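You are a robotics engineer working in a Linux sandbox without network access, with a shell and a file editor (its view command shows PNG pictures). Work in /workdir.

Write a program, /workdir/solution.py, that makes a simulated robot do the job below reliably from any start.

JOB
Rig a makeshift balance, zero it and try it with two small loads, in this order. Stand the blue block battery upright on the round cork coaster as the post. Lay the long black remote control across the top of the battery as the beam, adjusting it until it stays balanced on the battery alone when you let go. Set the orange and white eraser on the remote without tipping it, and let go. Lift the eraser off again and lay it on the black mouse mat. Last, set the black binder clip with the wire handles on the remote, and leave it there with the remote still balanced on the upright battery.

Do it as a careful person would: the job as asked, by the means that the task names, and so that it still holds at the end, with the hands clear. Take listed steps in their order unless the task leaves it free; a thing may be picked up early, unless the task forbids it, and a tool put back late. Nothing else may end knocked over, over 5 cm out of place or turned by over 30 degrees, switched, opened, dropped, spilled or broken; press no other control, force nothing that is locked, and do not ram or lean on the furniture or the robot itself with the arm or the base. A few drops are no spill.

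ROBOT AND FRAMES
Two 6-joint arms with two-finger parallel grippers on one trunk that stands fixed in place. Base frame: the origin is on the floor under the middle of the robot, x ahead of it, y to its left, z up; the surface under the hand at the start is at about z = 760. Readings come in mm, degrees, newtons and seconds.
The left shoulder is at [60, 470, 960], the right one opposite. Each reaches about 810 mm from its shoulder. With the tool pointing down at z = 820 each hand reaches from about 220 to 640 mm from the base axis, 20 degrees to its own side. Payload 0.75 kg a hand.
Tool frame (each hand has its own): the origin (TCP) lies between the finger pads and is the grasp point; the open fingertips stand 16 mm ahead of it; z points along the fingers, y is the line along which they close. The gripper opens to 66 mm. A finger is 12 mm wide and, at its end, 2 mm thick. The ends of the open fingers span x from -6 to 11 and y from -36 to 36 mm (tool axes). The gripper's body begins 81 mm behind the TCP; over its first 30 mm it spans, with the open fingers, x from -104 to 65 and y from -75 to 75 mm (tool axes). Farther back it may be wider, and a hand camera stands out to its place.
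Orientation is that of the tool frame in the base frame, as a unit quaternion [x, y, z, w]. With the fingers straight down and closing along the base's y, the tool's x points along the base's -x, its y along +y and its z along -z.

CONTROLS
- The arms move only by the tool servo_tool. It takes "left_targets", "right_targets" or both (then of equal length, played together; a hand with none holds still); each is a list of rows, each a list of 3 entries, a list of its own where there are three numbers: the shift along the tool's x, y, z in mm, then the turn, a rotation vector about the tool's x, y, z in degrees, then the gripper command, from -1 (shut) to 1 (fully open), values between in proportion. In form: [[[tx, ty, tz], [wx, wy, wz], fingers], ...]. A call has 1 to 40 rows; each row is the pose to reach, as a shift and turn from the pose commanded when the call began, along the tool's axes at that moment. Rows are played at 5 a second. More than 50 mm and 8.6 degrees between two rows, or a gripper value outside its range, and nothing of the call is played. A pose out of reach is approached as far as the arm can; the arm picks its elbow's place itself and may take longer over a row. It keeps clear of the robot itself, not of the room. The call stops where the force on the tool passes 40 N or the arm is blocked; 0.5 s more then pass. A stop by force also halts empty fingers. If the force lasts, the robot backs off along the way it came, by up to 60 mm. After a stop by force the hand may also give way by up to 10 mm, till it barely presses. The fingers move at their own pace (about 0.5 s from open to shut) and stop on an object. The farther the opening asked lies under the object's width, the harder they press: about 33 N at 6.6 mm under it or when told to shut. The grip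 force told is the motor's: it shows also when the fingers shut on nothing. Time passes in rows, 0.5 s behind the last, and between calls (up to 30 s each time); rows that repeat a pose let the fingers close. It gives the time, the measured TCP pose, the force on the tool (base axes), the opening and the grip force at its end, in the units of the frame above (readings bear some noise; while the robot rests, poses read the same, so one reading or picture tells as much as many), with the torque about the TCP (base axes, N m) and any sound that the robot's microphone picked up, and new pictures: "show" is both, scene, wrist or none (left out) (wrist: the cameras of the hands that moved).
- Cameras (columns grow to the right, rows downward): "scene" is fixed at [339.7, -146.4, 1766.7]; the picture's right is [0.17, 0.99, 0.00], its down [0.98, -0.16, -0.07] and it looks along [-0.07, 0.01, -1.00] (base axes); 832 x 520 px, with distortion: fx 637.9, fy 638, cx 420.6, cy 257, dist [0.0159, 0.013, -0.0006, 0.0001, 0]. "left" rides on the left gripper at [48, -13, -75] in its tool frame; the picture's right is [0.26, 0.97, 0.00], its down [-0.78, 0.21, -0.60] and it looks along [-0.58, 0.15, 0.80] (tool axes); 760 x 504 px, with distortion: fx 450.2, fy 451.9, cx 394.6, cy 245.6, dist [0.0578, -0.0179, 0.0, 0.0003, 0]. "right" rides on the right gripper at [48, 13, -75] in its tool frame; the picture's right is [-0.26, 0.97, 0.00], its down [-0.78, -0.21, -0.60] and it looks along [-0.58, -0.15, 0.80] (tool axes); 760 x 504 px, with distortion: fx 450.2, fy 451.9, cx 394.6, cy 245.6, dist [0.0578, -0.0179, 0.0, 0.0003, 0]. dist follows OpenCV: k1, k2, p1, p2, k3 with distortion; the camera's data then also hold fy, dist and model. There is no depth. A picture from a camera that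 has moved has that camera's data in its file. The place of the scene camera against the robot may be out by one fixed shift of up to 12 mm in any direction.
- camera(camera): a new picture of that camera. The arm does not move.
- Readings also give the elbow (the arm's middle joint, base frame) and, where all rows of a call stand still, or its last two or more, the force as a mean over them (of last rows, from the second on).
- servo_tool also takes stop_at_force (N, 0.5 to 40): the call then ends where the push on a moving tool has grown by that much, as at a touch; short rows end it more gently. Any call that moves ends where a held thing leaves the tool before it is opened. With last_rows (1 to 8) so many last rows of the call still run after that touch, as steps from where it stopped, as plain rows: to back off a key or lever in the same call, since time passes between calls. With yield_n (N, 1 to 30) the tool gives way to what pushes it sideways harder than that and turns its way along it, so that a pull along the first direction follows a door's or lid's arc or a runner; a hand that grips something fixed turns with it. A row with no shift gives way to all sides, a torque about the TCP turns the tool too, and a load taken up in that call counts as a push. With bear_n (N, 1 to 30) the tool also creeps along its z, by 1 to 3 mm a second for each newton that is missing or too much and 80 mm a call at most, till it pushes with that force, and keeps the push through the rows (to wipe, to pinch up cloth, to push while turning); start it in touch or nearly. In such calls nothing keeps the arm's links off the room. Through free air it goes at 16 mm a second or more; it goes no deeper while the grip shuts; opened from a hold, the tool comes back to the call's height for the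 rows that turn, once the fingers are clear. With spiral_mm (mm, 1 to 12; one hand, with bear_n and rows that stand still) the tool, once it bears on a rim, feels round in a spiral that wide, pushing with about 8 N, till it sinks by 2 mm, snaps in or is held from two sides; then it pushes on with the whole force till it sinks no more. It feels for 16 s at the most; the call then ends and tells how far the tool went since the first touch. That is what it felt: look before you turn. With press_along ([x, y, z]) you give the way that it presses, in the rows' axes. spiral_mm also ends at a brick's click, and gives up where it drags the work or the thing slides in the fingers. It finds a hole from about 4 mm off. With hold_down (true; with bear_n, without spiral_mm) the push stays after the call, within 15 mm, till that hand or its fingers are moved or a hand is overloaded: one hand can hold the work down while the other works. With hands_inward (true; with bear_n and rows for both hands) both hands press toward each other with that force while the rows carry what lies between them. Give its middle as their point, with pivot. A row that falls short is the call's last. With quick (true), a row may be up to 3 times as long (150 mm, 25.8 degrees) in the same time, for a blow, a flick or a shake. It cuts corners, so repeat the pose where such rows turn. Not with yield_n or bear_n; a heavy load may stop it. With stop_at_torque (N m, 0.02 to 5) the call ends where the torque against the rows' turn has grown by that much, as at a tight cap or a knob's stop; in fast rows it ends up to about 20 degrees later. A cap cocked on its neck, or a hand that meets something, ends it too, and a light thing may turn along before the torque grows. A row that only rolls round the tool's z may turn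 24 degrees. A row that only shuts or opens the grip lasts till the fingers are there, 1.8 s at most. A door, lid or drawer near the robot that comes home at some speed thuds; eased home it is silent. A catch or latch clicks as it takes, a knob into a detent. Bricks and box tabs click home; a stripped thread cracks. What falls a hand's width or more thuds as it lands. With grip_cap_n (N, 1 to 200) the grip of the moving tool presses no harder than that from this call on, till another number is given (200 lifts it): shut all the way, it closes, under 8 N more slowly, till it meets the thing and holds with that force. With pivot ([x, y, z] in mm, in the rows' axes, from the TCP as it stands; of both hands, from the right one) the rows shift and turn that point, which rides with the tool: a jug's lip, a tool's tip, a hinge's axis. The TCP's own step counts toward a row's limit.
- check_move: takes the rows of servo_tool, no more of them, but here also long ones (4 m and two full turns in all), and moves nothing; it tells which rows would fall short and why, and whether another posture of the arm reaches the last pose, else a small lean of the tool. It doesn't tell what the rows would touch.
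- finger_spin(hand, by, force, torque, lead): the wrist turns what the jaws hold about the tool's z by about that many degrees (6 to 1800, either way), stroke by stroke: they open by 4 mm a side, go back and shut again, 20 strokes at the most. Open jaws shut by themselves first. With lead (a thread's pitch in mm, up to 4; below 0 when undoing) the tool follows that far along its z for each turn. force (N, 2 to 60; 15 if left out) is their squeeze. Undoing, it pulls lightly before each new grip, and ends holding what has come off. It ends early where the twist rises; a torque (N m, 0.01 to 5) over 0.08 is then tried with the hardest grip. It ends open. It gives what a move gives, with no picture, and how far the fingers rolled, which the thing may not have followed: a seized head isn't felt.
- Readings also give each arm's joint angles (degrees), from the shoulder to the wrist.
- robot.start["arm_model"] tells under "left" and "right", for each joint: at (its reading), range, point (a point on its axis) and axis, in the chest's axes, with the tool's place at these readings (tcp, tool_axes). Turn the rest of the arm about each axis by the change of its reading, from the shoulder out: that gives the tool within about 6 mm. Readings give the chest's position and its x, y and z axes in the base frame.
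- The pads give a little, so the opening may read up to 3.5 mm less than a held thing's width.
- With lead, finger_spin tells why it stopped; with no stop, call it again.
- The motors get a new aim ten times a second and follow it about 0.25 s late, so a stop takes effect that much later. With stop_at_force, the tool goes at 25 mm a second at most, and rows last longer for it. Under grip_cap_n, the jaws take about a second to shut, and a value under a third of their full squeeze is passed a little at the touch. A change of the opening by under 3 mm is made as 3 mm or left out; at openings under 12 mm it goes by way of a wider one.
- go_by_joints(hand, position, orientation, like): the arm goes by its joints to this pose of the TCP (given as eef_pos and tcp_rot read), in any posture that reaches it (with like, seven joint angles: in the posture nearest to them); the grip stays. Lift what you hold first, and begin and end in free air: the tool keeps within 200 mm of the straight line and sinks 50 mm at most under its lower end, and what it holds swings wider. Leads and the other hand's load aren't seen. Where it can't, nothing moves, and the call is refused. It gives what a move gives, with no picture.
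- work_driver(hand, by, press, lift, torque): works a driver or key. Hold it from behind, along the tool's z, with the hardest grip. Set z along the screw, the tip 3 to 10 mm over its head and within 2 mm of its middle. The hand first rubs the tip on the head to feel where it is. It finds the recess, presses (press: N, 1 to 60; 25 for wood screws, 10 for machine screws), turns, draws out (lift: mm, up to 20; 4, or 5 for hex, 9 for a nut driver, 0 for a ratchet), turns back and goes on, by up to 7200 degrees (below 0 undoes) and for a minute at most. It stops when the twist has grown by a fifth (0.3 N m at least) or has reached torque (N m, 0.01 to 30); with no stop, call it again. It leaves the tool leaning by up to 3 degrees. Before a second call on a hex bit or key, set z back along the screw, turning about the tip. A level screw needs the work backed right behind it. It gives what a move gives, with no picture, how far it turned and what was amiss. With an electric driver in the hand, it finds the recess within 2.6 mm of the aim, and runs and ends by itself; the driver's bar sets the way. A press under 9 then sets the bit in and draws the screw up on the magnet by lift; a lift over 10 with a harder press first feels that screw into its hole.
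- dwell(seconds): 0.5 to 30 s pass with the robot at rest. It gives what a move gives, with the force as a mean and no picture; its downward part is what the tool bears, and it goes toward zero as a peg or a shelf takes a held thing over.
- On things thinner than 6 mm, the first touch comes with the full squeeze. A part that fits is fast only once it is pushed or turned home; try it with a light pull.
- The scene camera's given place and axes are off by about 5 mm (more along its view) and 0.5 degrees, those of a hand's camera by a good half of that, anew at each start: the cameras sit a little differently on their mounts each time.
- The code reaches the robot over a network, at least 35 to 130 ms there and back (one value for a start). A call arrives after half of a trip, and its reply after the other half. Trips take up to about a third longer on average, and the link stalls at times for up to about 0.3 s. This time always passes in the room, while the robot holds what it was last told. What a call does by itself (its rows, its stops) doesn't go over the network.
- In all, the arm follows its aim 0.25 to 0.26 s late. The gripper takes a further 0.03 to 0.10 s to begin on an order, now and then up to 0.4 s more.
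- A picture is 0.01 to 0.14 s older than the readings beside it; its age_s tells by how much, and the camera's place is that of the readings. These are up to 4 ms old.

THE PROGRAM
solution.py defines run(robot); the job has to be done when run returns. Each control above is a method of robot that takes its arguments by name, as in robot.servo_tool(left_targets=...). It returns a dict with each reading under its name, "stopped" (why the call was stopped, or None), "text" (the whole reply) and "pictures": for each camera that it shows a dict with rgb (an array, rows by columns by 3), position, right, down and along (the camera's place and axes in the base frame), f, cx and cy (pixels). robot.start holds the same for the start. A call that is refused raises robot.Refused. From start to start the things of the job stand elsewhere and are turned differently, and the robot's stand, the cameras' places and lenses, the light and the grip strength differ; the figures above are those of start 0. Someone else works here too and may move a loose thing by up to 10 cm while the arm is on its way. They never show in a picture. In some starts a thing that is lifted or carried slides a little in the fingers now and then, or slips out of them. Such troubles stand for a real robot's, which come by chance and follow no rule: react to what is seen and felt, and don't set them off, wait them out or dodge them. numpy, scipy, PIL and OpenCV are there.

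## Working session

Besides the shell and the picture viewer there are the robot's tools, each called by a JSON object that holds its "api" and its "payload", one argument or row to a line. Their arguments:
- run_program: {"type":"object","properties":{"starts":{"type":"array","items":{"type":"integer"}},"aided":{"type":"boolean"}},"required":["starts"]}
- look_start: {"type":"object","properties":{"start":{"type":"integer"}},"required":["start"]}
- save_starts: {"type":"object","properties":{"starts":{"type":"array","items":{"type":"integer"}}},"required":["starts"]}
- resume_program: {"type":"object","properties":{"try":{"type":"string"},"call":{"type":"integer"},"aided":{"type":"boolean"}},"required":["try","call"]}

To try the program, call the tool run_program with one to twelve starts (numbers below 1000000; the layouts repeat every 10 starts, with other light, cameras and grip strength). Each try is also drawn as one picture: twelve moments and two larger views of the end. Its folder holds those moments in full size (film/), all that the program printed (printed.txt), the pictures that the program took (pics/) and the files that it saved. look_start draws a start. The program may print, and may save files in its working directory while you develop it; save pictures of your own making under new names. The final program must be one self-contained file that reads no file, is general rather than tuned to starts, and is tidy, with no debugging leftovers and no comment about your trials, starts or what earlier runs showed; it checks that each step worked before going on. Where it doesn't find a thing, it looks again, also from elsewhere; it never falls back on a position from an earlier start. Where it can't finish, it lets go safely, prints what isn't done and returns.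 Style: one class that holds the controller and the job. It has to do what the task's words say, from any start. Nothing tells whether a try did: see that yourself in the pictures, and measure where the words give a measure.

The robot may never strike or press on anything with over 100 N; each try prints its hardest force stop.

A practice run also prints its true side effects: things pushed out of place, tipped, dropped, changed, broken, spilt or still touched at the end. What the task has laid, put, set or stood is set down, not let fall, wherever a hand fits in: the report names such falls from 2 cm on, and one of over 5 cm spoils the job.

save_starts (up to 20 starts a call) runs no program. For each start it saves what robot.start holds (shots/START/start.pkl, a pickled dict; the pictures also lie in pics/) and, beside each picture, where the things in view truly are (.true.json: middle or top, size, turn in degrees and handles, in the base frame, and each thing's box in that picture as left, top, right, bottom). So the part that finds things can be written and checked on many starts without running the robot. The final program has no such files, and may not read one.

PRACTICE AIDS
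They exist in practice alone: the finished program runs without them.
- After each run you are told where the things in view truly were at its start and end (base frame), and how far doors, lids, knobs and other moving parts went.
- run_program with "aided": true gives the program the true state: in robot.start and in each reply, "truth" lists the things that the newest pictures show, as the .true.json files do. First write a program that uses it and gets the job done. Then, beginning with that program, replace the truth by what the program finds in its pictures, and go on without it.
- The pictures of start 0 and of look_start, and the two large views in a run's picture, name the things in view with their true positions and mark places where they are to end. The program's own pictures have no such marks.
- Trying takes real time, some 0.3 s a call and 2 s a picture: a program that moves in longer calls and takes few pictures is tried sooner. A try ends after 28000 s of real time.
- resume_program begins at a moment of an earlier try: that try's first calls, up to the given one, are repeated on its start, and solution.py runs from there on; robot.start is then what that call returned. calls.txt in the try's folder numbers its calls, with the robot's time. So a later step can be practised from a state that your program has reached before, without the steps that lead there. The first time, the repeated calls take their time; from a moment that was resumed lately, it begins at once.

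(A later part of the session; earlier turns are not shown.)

```bash
cd /workdir; ls -la . src dev dev/src_v1; wc -l src/* dev/harness.py; cat dev/mk.sh; cat src/p1_helpers.py
```

```text
.:
total 80
drwxr-xr-x  9 agent agent  4096 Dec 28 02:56 .
drwxr-xr-x 22 root  root   4096 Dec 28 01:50 ..
drwxr-xr-x  2 agent agent  4096 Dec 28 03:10 __pycache__
drwxr-xr-x  3 agent agent  4096 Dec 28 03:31 dev
drwxr-xr-x  2 agent agent  4096 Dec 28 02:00 pics
drwxr-xr-x 22 agent agent  4096 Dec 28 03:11 runs
drwxr-xr-x 22 agent agent  4096 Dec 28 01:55 shots
-rw-r--r--  1 agent agent 41280 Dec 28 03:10 solution.py
drwxr-xr-x  2 agent agent  4096 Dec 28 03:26 src
drwxr-xr-x  3 agent agent  4096 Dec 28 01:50 start0

dev:
total 164
drwxr-xr-x 3 agent agent 4096 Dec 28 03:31 .
drwxr-xr-x 9 agent agent 4096 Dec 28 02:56 ..
-rw-r--r-- 1 agent agent 2151 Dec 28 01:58 base.py
-rw-r--r-- 1 agent agent 2476 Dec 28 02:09 base2.py
-rw-r--r-- 1 agent agent 1064 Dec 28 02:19 base3.py
-rw-r--r-- 1 agent agent 1114 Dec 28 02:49 clipgeo.py
-rw-r--r-- 1 agent agent  931 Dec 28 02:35 crops.py
-rw-r--r-- 1 agent agent 1315 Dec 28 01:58 e1.py
-rw-r--r-- 1 agent agent  982 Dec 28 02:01 e2.py
-rw-r--r-- 1 agent agent 1298 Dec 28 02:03 e3.py
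-rw-r--r-- 1 agent agent 1813 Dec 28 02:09 e4.py
-rw-r--r-- 1 agent agent  900 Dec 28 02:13 e5.py
-rw-r--r-- 1 agent agent 2099 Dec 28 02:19 e6.py
-rw-r--r-- 1 agent agent  513 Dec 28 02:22 e7.py
-rw-r--r-- 1 agent agent  989 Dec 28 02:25 e8.py
-rw-r--r-- 1 agent agent  763 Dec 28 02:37 e9.py
-rw-r--r-- 1 agent agent 2082 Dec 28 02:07 errfit.py
-rw-r--r-- 1 agent agent 3000 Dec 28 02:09 fing.py
-rw-r--r-- 1 agent agent 5276 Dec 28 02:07 gt.py
-rw-r--r-- 1 agent agent 3101 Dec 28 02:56 harness.py
-rw-r--r-- 1 agent agent 1317 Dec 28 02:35 idplot.py
-rw-r--r-- 1 agent agent 1263 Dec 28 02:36 idstat.py
-rw-r--r-- 1 agent agent  868 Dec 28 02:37 idstat2.py
-rw-r--r-- 1 agent agent 1008 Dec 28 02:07 kin.py
-rw-r--r-- 1 agent agent  793 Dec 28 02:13 lag.py
-rw-r--r-- 1 agent agent  487 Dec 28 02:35 lay.py
-rw-r--r-- 1 agent agent 3211 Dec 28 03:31 load.py
-rw-r--r-- 1 agent agent  604 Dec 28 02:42 maxim.py
-rwxr-xr-x 1 agent agent  151 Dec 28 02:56 mk.sh
-rw-r--r-- 1 agent agent  497 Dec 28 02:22 mkres.py
-rw-r--r-- 1 agent agent  620 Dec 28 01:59 mont.py
-rw-r--r-- 1 agent agent 1172 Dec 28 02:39 noise.py
-rw-r--r-- 1 agent agent 2863 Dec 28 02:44 off.py
-rw-r--r-- 1 agent agent  581 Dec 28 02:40 ortho.py
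-rw-r--r-- 1 agent agent 2111 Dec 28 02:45 shapefit.py
drwxr-xr-x 2 agent agent 4096 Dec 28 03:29 src_v1
-rw-r--r-- 1 agent agent  717 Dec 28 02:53 t_clip.py
-rw-r--r-- 1 agent agent 1582 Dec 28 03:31 t_find.py
-rw-r--r-- 1 agent agent 1403 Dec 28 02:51 t_scene.py
-rw-r--r-- 1 agent agent 2375 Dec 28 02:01 vis0.py

dev/src_v1:
total 56
drwxr-xr-x 2 agent agent  4096 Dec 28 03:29 .
drwxr-xr-x 3 agent agent  4096 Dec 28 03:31 ..
-rw-r--r-- 1 agent agent 12516 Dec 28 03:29 p1_helpers.py
-rw-r--r-- 1 agent agent   809 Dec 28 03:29 p1b_const.py
-rw-r--r-- 1 agent agent  7942 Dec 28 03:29 p2_ctl.py
-rw-r--r-- 1 agent agent  5787 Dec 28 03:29 p3_move.py
-rw-r--r-- 1 agent agent 11129 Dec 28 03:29 p4_job.py

src:
total 56
drwxr-xr-x 2 agent agent  4096 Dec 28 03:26 .
drwxr-xr-x 9 agent agent  4096 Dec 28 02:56 ..
-rw-r--r-- 1 agent agent 15178 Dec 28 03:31 p1_helpers.py
-rw-r--r-- 1 agent agent   809 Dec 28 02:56 p1b_const.py
-rw-r--r-- 1 agent agent  7942 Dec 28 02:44 p2_ctl.py
-rw-r--r-- 1 agent agent  5787 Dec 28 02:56 p3_move.py
-rw-r--r-- 1 agent agent 11129 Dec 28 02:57 p4_job.py
  320 src/p1_helpers.py
   17 src/p1b_const.py
  156 src/p2_ctl.py
  126 src/p3_move.py
  225 src/p4_job.py
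   53 dev/harness.py
  897 total
#!/bin/bash
cd /workdir; cat $(ls src/p[0-9]*.py | LC_ALL=C sort) dev/harness.py > solution.py; python3 -m py_compile solution.py && wc -l solution.py
"""Rig a balance from a battery and a remote control, and try it with two loads.

Lengths are in mm and angles in degrees. Poses are 4 x 4 matrices. A thing's frame lies in
the middle of its underside, with z up and y along the way the fingers close on it. A hand's
frame lies between the fingertips, with x the way its camera looks and z up the fingers.
"""
from types import SimpleNamespace as Record

import cv2
import numpy as np
from numpy.linalg import inv, norm
from scipy.ndimage import gaussian_filter1d
from scipy.spatial import ConvexHull
from scipy.spatial.transform import Rotation

RAD = np.pi / 180


# ---------------------------------------------------------------- poses

def frame(shift=(0, 0, 0), turn=(0, 0, 0)):
    pose = np.eye(4)
    pose[:3, :3] = cv2.Rodrigues(np.array(turn, float) * RAD)[0]
    pose[:3, 3] = shift
    return pose


def small(change):
    """The pose that six numbers (shift, turn) stand for."""
    return frame(change[:3], change[3:])


def numbers(pose):
    return np.r_[pose[:3, 3], Rotation.from_matrix(pose[:3, :3]).as_rotvec(degrees=True)]


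def from_axes(position, axes):
    pose = frame(position)
    left, _, right = np.linalg.svd(np.array(axes, float).T)
    pose[:3, :3] = left @ right
    return pose


def facing(position, heading, lean=0):
    """An upright pose with x along the heading; a lean tips a hand's fingers that way."""
    return frame(position, (0, 0, heading)) @ frame(turn=(0, -lean, 0))


def raised(pose, height):
    return frame((0, 0, height)) @ pose


def heading_of(pose):
    return np.arctan2(-pose[0, 1], pose[1, 1]) / RAD


def tilt_of(pose):
    return np.arccos(np.clip(pose[2, 2], -1, 1)) / RAD


def wrap(angle, period=360):
    return (angle + period / 2) % period - period / 2


def place(pose, points):
    return np.asarray(points, float) @ pose[:3, :3].T + pose[:3, 3]


def adjoint(pose):
    """Turns small motions given in the pose's own axes into motions about the origin."""
    turn = pose[:3, :3]
    return np.block([[turn, np.cross(pose[:3, 3], turn.T).T * RAD], [np.zeros((3, 3)), turn]])


def unit(vectors):
    return vectors / (norm(vectors, axis=-1, keepdims=True) + 1e-12)


# ---------------------------------------------------------------- shapes

BRIGHT, DARK, BLUE, RED = (1, 0, 0), (-1, 0, 0), (-1, 0, 1), (1, -1.5, 0)
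UP, DOWN = np.array([0, 0, 1.]), np.array([0, 0, -1.])


def edge_rows(start, end, one_side, other_side, spacing):
    """Samples of an edge: point, direction and the normals of the faces on both sides."""
    start, end = np.array(start, float), np.array(end, float)
    count = max(1, round(norm(end - start) / spacing))
    return [(start + (end - start) * (k + 0.5) / count, unit(end - start), one_side, other_side)
            for k in range(count)]


def edge_set(rows, colour, rounding=0, width=0):
    """Edges with this colour on their inner side (None: any step), or wires of this width."""
    return Record(rows=np.array(rows), colour=colour, rounding=rounding, width=width)


def block(size, corner, rounding, spacing, colour):
    """The edges of a block with round upright corners and rounded edges."""
    radius = corner - rounding
    steps = np.linspace(0, 90, int(2 * np.sqrt(radius)) + 1)
    ring = [(sx * (size[0] / 2 - corner) + radius * np.cos((90 * k + step) * RAD),
             sy * (size[1] / 2 - corner) + radius * np.sin((90 * k + step) * RAD))
            for k, (sx, sy) in enumerate([(1, 1), (-1, 1), (-1, -1), (1, -1)]) for step in steps]
    corners = np.array([(x, y, z) for x, y in ring for z in (rounding, size[2] - rounding)])
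    hull, rows = ConvexHull(corners), []
    faces = hull.equations[:, :3]
    for one, others in enumerate(hull.neighbors):
        for k, other in enumerate(others):
            if other > one and faces[one] @ faces[other] < 0.99999:
                ends = corners[np.delete(hull.simplices[one], k)]
                rows += edge_rows(*ends, faces[one], faces[other], spacing)
    return edge_set(rows, colour, rounding)


def mirrored_rows(half, face=UP):
    """Samples of a line and of its mirror image, which show from the side that face points to."""
    lines = [np.array(half, float) * (1, side, 1) for side in (-1, 1)]
    return [row for line in lines for ends in zip(line, line[1:]) for row in edge_rows(*ends, face, DOWN, 1.2)]


def finger_lines(gap):
    """Each finger's outline as its camera sees it: near edge, tip and far edge."""
    return [np.array([(-15.5, side * (gap / 2 + 21), 50), (-5.2, side * gap / 2, 0),
                      (5.2, side * gap / 2, 0), (21.8, side * (gap / 2 + 4), 50)]) for side in (-1, 1)]


def finger_edges(gap):
    rows = [row for line in finger_lines(gap) for start, end in zip(line, line[1:])
            for row in edge_rows(start, end, (start + end) / 2 - line.mean(axis=0), np.zeros(3), 1)]
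    return edge_set(rows, DARK)


def thing(name, size, edges, **more):
    """What is known of a thing.

    period: the turn after which it looks the same; labels: white print on its top;
    spots: points that have the colour tint, or round which the mat is bare;
    top: its full height; grip: how high it is held; force: how hard.
    """
    if not isinstance(edges, list):
        edges = [block(size, *edges)]
    return Record(**{**dict(name=name, size=np.array(size), edges=edges, top=size[2], period=180,
                            labels=[], tint=None, spots=[]), **more})


MAT = thing('mouse mat', (274, 320, 3), (22, 0, 5, DARK))
COASTER = thing('coaster', (100, 100, 6), (50, 0.4, 4, BRIGHT), period=1)
BATTERY = thing('battery', (17.7, 26.6, 45.2), (2.8, 2, 1.2, BLUE), tint=BLUE, spots=[(0, 0, 23)],
                top=48.5, grip=26, force=12)
REMOTE = thing('remote control', (175, 45.7, 15.7), (14, 5, 3, DARK), period=360, tint=RED, spots=[(70, 12, 17)],
               labels=[(3.5 + 16.8 * column, 12.2 * row, 17.4) for column in range(-2, 4) for row in (-1, 0, 1)
                       if column or not row],
               top=17.4, grip=6.5, force=18)
ERASER = thing('eraser', (62, 22.3, 12), (1.6, 1.6, 1.5, None), tint=RED, spots=[(0, 0, 12)], grip=4.5, force=7)
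CLIP = thing('binder clip', (22, 32.6, 14.5),
             [edge_set(mirrored_rows([(-8.8, 0, 14.5), (-8.8, 16.3, 14.5), (6.6, 16.3, 12.9), (6.6, 0, 12.9)])
                       + mirrored_rows([(-8.8, 16.3, 14.5), (-11.2, 16.3, 0), (-11.2, 0, 0)], (-1, 0, 0)), None),
              edge_set(mirrored_rows([(11.7, 9.4, 5.8), (14.1, 5.3, 5.6), (36.9, 6.6, 3), (40.1, 4.5, 2.7),
                                      (41, 0, 2.6)]), None, width=1.3)],
             spots=[(x, side * y, 3) for x, y in ((-22, 10), (-5, 27), (10, 25), (22, 16), (36, 15), (49, 5))
                    for side in (-1, 1)],
             period=360, grip=5.5, force=10)


# ---------------------------------------------------------------- pictures

def project(view, points):
    """Pixels of points that are given in the camera's own axes."""
    x, y = (points[..., k] / np.maximum(points[..., 2], 1) for k in (0, 1))
    k1, k2, p1, p2, k3 = view.distortion
    r2 = np.minimum(x * x + y * y, 2)
    swell = 1 + r2 * (k1 + r2 * (k2 + r2 * k3))
    return np.stack([x * swell + 2 * p1 * x * y + p2 * (r2 + 2 * x * x),
                     y * swell + 2 * p2 * x * y + p1 * (r2 + 2 * y * y)], -1) * view.focal + view.centre


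def sample(image, pixels):
    grid = pixels.astype(np.float32).reshape(len(pixels), -1, 2)
    return cv2.remap(image, grid, None, cv2.INTER_LINEAR).reshape(pixels.shape[:-1] + image.shape[2:])


def in_sight(view, pixels):
    return sample(view.free, pixels) > 0.99


def silhouette(edges, eye):
    """The points of the edges that show from the eye, and their outward normals."""
    points, along, one, other = edges.rows.transpose(1, 0, 2)
    sight = eye - points
    shows = (one * sight).sum(1) * (other * sight).sum(1) <= 0
    normals = unit(np.cross(along, sight))
    normals *= np.where((normals * (one + other)).sum(1) < 0, -1, 1)[:, None]
    return (points + edges.rounding * normals)[shows], normals[shows]


def motion_slopes(points, slopes):
    return np.c_[slopes, np.cross(points, slopes) * RAD]


NO_MATCH = (np.zeros(0), np.zeros((0, 6)), 0)


def match_edges(view, edges, pose, reach):
    """Looks for edges within reach pixels of where the pose puts them.

    Gives the misses in pixels, how they change with the pose, and the number of points in sight.
    """
    eye = inv(pose) @ view.pose
    points, normals = silhouette(edges, eye[:3, 3])
    local = place(inv(eye), points)
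    pixels = project(view, local)
    if not len(points) or not (seen := (local[:, 2] > 30) & in_sight(view, pixels)).any():
        return NO_MATCH
    points, normals, scale = points[seen], normals[seen], view.focal[0] / local[seen, 2]
    across = normals @ eye[:3, :2]
    steps = np.arange(-reach - 3, reach + 3.1, 0.5)
    outward = unit(across)[:, None]
    lines = pixels[seen, None] + steps[:, None] * outward
    strips = sum(sample(view.rgb, lines + k * outward[..., ::-1] * (1, -1)) for k in (-1, 0, 1)) / 3
    blur = max(2, 0.8 * edges.width * scale.mean())
    if edges.width:
        strength = norm(gaussian_filter1d(strips, blur, axis=1, order=2, mode='nearest'), axis=2) * blur ** 2 / 1.7
    else:
        fall = -2 * gaussian_filter1d(strips, blur, axis=1, order=1, mode='nearest')
        strength = fall @ np.array(edges.colour) if edges.colour else 1.7 * norm(fall, axis=2)
    strength *= in_sight(view, lines + 3 * outward) & in_sight(view, lines - 3 * outward)
    best = (strength * (1 - 0.5 * (steps / reach) ** 2))[:, 6:-6].argmax(axis=1) + 6
    before, peak, after = (strength[np.arange(len(best)), best + k] for k in (-1, 0, 1))
    found = (peak > 4) & (np.minimum(before, after) > 0) & (before + after < 2 * peak)
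    miss = steps[best] + np.clip(0.25 * (after - before) / np.maximum(2 * peak - before - after, 1e-6), -1, 1)
    slopes = normals * (scale / norm(across, axis=1))[:, None]
    return miss[found] * 2 / blur, motion_slopes(points, slopes)[found] * 2 / blur, len(points)


def match_labels(view, labels, pose):
    """Looks for white labels in the picture seen as a plan. Gives what match_edges gives, but in mm."""
    eye, labels = inv(pose) @ view.pose, np.array(labels)
    low, high = labels.min(axis=0) - 10, labels.max(axis=0) + 10
    grid = np.dstack(np.meshgrid(np.arange(low[0], high[0], 0.4), np.arange(low[1], high[1], 0.4), labels[0, 2]))
    pixels = project(view, place(inv(eye), grid))
    ink = cv2.morphologyEx(sample(view.rgb, pixels).min(axis=2), cv2.MORPH_TOPHAT, np.ones((9, 9)))
    ink = cv2.GaussianBlur(ink, (0, 0), 4)
    peaks = grid[(ink == cv2.dilate(ink, np.ones((17, 17)))) & (ink > 2)]
    labels = labels[in_sight(view, project(view, place(inv(eye), labels)))]
    if not len(peaks) or not len(labels):
        return NO_MATCH[:2] + (6 * len(labels),)
    shifts = peaks[norm(labels[:, None] - peaks, axis=2).argmin(axis=1)] - labels
    sight = unit(labels - eye[:3, 3])
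    sideways = unit(np.cross(sight, eye[:3, 0]))
    normals = 1.5 * np.vstack([sideways, np.cross(sight, sideways)] * 3)
    return (normals * np.tile(shifts, (6, 1))).sum(1), motion_slopes(np.tile(labels, (6, 1)), normals), len(normals)


def match(view, thing, pose, reach):
    cues = [match_edges(view, edges, pose, reach) for edges in thing.edges]
    return cues + [match_labels(view, thing.labels, pose)] if thing.labels else cues


def robust_step(miss, slopes, scale, drift, spread):
    """The change of parameters that explains most misses and keeps the drift within its spread."""
    step = np.zeros(len(drift))
    for _ in range(4):
        weighted = slopes.T / (scale ** 2 + (miss - slopes @ step) ** 2)
        step = np.linalg.solve(weighted @ slopes + np.diag(spread ** -2.), weighted @ miss - drift / spread ** 2)
    return step


def fit(view, thing, start, spread, reaches=(12, 7, 4, 3)):
    """Draws a pose onto the picture. Gives the share of the thing's points that match, and the pose."""
    pose = start
    for reach in reaches:
        misses, slopes, _ = zip(*match(view, thing, pose, reach))
        drift = numbers(inv(start) @ pose)
        pose = pose @ small(robust_step(np.concatenate(misses), np.vstack(slopes), reach / 5, drift, np.array(spread)))
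    return np.mean([(abs(miss) < 1.2).sum() / max(count, 40) for miss, _, count in match(view, thing, pose, 4)]), pose


def search(view, thing, centre, radius):
    """For each heading, the level pose near centre that best fits the picture seen as a plan.

    Gives pairs of score and pose, the best first.
    """
    colour, level = thing.edges[0].colour, thing.size[2] / 2
    span = max(norm(edges.rows[:, 0, :2], axis=1).max() + edges.rounding for edges in thing.edges)
    cell = max(1.0, np.sqrt(span) / 4.5)
    eye = view.pose[:3, 3] - centre
    rim, room = int((1.2 * span + 2 * level * norm(eye[:2]) / eye[2]) / cell) + 4, int(radius / cell)
    axis = np.arange(-rim - room, rim + room + 1) * cell
    pixels = project(view, place(inv(view.pose), np.dstack(np.meshgrid(axis, axis, level, indexing='ij')) + centre))
    layer = view.rgb @ np.array(colour or BRIGHT, np.float32)
    layer = cv2.GaussianBlur(layer, (0, 0), 0.4 * cell * view.focal[0] / norm(eye))
    plan = cv2.GaussianBlur(sample(layer, pixels), (0, 0), 0.9 if colour else 0.5)
    valid = cv2.erode(sample(view.free, pixels), np.ones((5, 5))) > 0.99
    rise = (cv2.Sobel(plan, cv2.CV_32F, 0, 1) + 1j * cv2.Sobel(plan, cv2.CV_32F, 1, 0)) * valid
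    field = -rise / np.hypot(abs(rise), 40) if colour else rise ** 2 / (abs(rise) ** 2 + 12 ** 2)
    if thing.tint:
        tinted = np.clip((sample(view.rgb, pixels) @ np.array(thing.tint, np.float32) - 10) / 25, 0, 1)
        sign = cv2.dilate(tinted, np.ones((3, 3)))
    else:
        sign = (1 - abs(field)) * valid
    field = cv2.GaussianBlur(np.dstack([field.real, field.imag, sign]).astype(np.float32), (0, 0), 0.7)
    found = []
    for heading in np.arange(0, thing.period, 2 * cell / span / RAD):
        turn = facing((0, 0, 0), heading)
        outlines = [silhouette(edges, eye @ turn[:3, :3]) for edges in thing.edges]
        points, normals = (place(turn, np.vstack(part)) for part in zip(*outlines))
        angles = np.arctan2(normals[:, 1], normals[:, 0]) * (1 if colour else 2)
        weights = np.c_[np.cos(angles), np.sin(angles), 0 * angles] / len(points)
        if thing.spots:
            points = np.vstack([points, place(turn, thing.spots)])
            weights = np.vstack([0.7 * weights] + [(0, 0, 0.3 / len(thing.spots))] * len(thing.spots))
        points = eye + (points - eye) * ((level - eye[2]) / (points[:, 2] - eye[2]))[:, None]
        cells = np.clip(np.rint(points[:, :2] / cell).astype(int), -rim, rim) + rim
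        template = np.zeros((2 * rim + 1, 2 * rim + 1, 3), np.float32)
        np.add.at(template, tuple(cells.T), weights)
        _, score, _, (column, row) = cv2.minMaxLoc(cv2.matchTemplate(field, template, cv2.TM_CCORR))
        found.append((score, facing(centre + cell * np.array([row - room, column - room, 0]), heading)))
    return sorted(found, key=lambda pair: -pair[0])
```

```bash
cd /workdir; cat src/p1b_const.py src/p2_ctl.py
```

```text
JOINTS = [0, 1, 3, 4, 5, 6]
TOOL_TO_HAND = frame((4, 0, 14), (0, 180, 0))
BAND_MIDDLE = np.array([0, -0.6, 0.1, 0, -0.25, 0])
BAND_HALF = np.array([0.08, 1.1, 0.25, 0.06, 0.2, 0.04])
ARM_ERRORS = np.r_[1.5, 1.5, 1.5, 3, 3, 3, 2, 2, 5, 0.3, 0.3, 0.3, 3, 3, 3, 0.3, 0.3, 0.3]
MARK_SPREAD = np.r_[20, 20, 1e-3, 1e-3, 1e-3, 2]
VIEW_SPREAD = np.r_[0.4, 0.4, 0.4, 0.1, 0.1, 0.1]
BAND_LEARNING = np.array([0.5, 0.8, 0.5, 0.4, 0.4, 0.4])
BAND_SHARING = np.array([1, 0.4, 0.8, 1, 0.9, 1])
EASY_STRETCH, FULL_STRETCH = 560, 592
DESK = 760
CRUISE = DESK + 125
REST = {'left': facing((270, 310, 990), -35), 'right': facing((250, -200, 990), 30)}
LYING = (6, 6, 0.3, 0.1, 0.1, 8)
SURVEY = [(0, 0, 200, 30), (35, 10, 170, 40), (10, 25, 190, 10), (-25, 15, 170, 30), (-10, 0, 130, 20), (20, 5, 130, 40), (0, 30, 230, 40)]


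class BalanceJob:
    """Drives both arms, reads the cameras and does the job."""

    def __init__(self, robot):
        self.robot = robot
        self.arms = [self.new_arm(name, robot.start) for name in ('left', 'right')]
        self.left, self.right = self.arms
        self.poses = {}
        self.survey_views = []

    # ------------------------------------------------------------ arm model

    def new_arm(self, name, start):
        model, chest = start['arm_model'][name], np.array(start['chest position'])
        points = np.array(model['point'])[JOINTS] + chest
        arm = Record(name=name, points=points, axes=unit(np.array(model['axis'], float)[JOINTS]),
                     zero=np.array(model['at'])[JOINTS], shoulder=points[1],
                     home=from_axes(model['tcp'] + chest, model['tool_axes']),
                     errors=np.zeros(len(ARM_ERRORS)), mounts=[], opening=66, load=None,
                     lead={side: BAND_MIDDLE + side * BAND_HALF for side in (-1, 1)})
        self.take_readings(arm, start)
        arm.command, arm.aim = arm.tool, arm.q
        picture = start['pictures'][name]
        arm.mount = inv(arm.tool) @ self.camera_as_given(picture)
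        arm.fingers = inv(arm.mount) @ TOOL_TO_HAND
        return arm

    def take_readings(self, arm, reply):
        axes = Rotation.from_quat(reply[arm.name + '_tcp_rot']).as_matrix().T
        arm.tool = from_axes(reply[arm.name + '_eef_pos'], axes)
        arm.q = self.solve(arm, arm.tool, np.array(reply[arm.name + '_joint angles'])[JOINTS])
        arm.gap = reply[arm.name + '_finger_gap']

    @staticmethod
    def chain(arm, q):
        """The tool's pose at these joint angles, and how each joint moves it."""
        pose, motions = np.eye(4), []
        for point, axis, angle in zip(arm.points, arm.axes, q - arm.zero):
            turned = pose[:3, :3] @ axis
            motions.append(np.r_[np.cross(place(pose, point), turned) * RAD, turned])
            pose = pose @ frame(point, axis * angle) @ frame(-point)
        return pose @ arm.home, np.array(motions).T

    def solve(self, arm, tool, q):
        """The joint angles near q that bring the tool to a pose."""
        for _ in range(30):
            pose, motions = self.chain(arm, q)
            miss = numbers(inv(pose) @ tool)
            if norm(miss) < 1e-3:
                break
            slopes = np.linalg.solve(adjoint(pose), motions)
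            step = np.linalg.solve(slopes.T @ slopes + 1e-4 * np.eye(6), slopes.T @ miss)
            q = q + step / max(1, abs(step).max() / 15)
        return q

    @staticmethod
    def base_of(arm):
        return frame(arm.shoulder) @ small(arm.errors[6:12]) @ frame(-arm.shoulder)

    def camera_at(self, arm, q):
        """Where the hand's camera truly is, and how that changes with the arm's errors."""
        tool, motions = self.chain(arm, q + arm.errors[:6])
        camera = self.base_of(arm) @ tool @ arm.mount @ small(arm.errors[12:])
        return camera, np.c_[motions, adjoint(frame(arm.shoulder)), adjoint(camera)]

    def hand(self, arm):
        return self.camera_at(arm, arm.q)[0] @ arm.fingers

    def joints_for(self, arm, hand, near):
        tool = inv(self.base_of(arm)) @ hand @ inv(arm.mount @ small(arm.errors[12:]) @ arm.fingers)
        return self.solve(arm, tool, near + arm.errors[:6]) - arm.errors[:6]

    # ------------------------------------------------------------ pictures

    @staticmethod
    def camera_as_given(picture):
        return from_axes(picture['position'], [picture[axis] for axis in ('right', 'down', 'along')])

    def view_of(self, picture, arm=None):
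        rgb = picture['rgb'].astype(np.float32)
        free = np.zeros(rgb.shape[:2], np.float32)
        free[2:-2, 2:-2] = 1
        view = Record(rgb=rgb, free=free, arm=arm, pose=self.camera_as_given(picture),
                      focal=np.array([picture['f'], picture['fy']]), distortion=picture['dist'],
                      centre=np.array([picture['cx'], picture['cy']]))
        if arm:
            view.q, view.pose = arm.q, self.camera_at(arm, arm.q)[0]
            view.free = free * (1 - self.finger_mask(view, arm))
        return view

    @staticmethod
    def finger_mask(view, arm):
        mask = np.zeros(view.free.shape, np.uint8)
        for line in finger_lines(arm.gap):
            near, corner, other, far = project(view, place(arm.fingers, line))
            ends = [tip + 1000 * unit(end - tip) for tip, end in ((corner, near), (other, far))]
            cv2.fillPoly(mask, [np.int32([ends[0], corner, other, ends[1], sum(ends) - corner])], 1)
        return cv2.dilate(mask, np.ones((9, 9)))

    # ------------------------------------------------------------ calibration

    def fit_fingers(self, arm):
        """Finds the fingers in the camera's frame: they alone stay dark in all its pictures."""
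        views = [view for view in self.survey_views if view.arm is arm]
        free = np.zeros_like(views[0].free)
        free[2:-2, 2:-2] = 1
        view = Record(**dict(vars(views[0]), rgb=np.max([view.rgb for view in views], axis=0), free=free, pose=np.eye(4)))
        shape = Record(**wireframe(finger_lines(arm.gap), 1), colour=DARK)
        arm.fingers, share, _ = fit_outline(view, shape, arm.fingers, (4, 4, 4, 0.3, 0.3, 0.3), (35, 25, 15, 8, 4, 3))
        return share

    def calibrate(self, reaches):
        """Fits both arms' errors, the mat and the coaster to the edges in all survey pictures."""
        views, marks, size = self.survey_views, ('mouse mat', 'coaster'), len(ARM_ERRORS)
        spread = np.r_[ARM_ERRORS, ARM_ERRORS, np.tile(MARK_SPREAD, 2), np.tile(VIEW_SPREAD, len(views))]
        for reach in reaches:
            misses, rows = [], []
            for index, view in enumerate(views):
                camera, motions = self.camera_at(view.arm, view.q)
                view.pose = camera @ small(view.slack)
                for k, name in enumerate(marks):
                    pose = self.poses[name]
                    miss, slopes, view.seen[name] = match_edges(view, THINGS[name], pose, reach if view is views[-1] else 4)
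                    view.matched[name] = (abs(miss) < 1).sum()
                    by_camera = -slopes @ inv(adjoint(pose))
                    row = np.zeros((len(miss), len(spread)))
                    row[:, size * (view.arm is self.right):][:, :size] = by_camera @ motions
                    row[:, 2 * size + 6 * k:][:, :6] = slopes
                    row[:, 2 * size + 12 + 6 * index:][:, :6] = by_camera @ adjoint(view.pose)
                    misses.append((miss, np.full(len(miss), (reach if view is views[-1] else 3) / 5)))
                    rows.append(row)
            drift = np.concatenate([arm.errors for arm in self.arms] + [np.zeros(12)] + [view.slack for view in views])
            miss, scale = np.concatenate(misses, axis=1)
            step = robust_step(miss, np.vstack(rows), scale, drift, spread)
            for arm, change in zip(self.arms, step[:2 * size].reshape(2, -1)):
                arm.errors = arm.errors + change
            changes = step[2 * size:].reshape(-1, 6)
            for name, change in zip(marks, changes):
                self.poses[name] = self.poses[name] @ small(change)
            for view, change in zip(views, changes[2:]):
                view.slack = view.slack + change

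    def add_survey_view(self, view):
        first = not any(other.arm is view.arm for other in self.survey_views)
        view.slack, view.seen, view.matched = np.zeros(6), {}, {}
        if first:
            coaster = self.poses['coaster'][:3, 3]
            pose, score = search(view, THINGS['coaster'], coaster, 80)
            if score < 0.45:
                return False
            view.slack[:3] = (coaster - pose[:3, 3]) @ view.pose[:3, :3]
        self.survey_views.append(view)
        self.calibrate((30, 20, 12, 6, 3))
        return True
```

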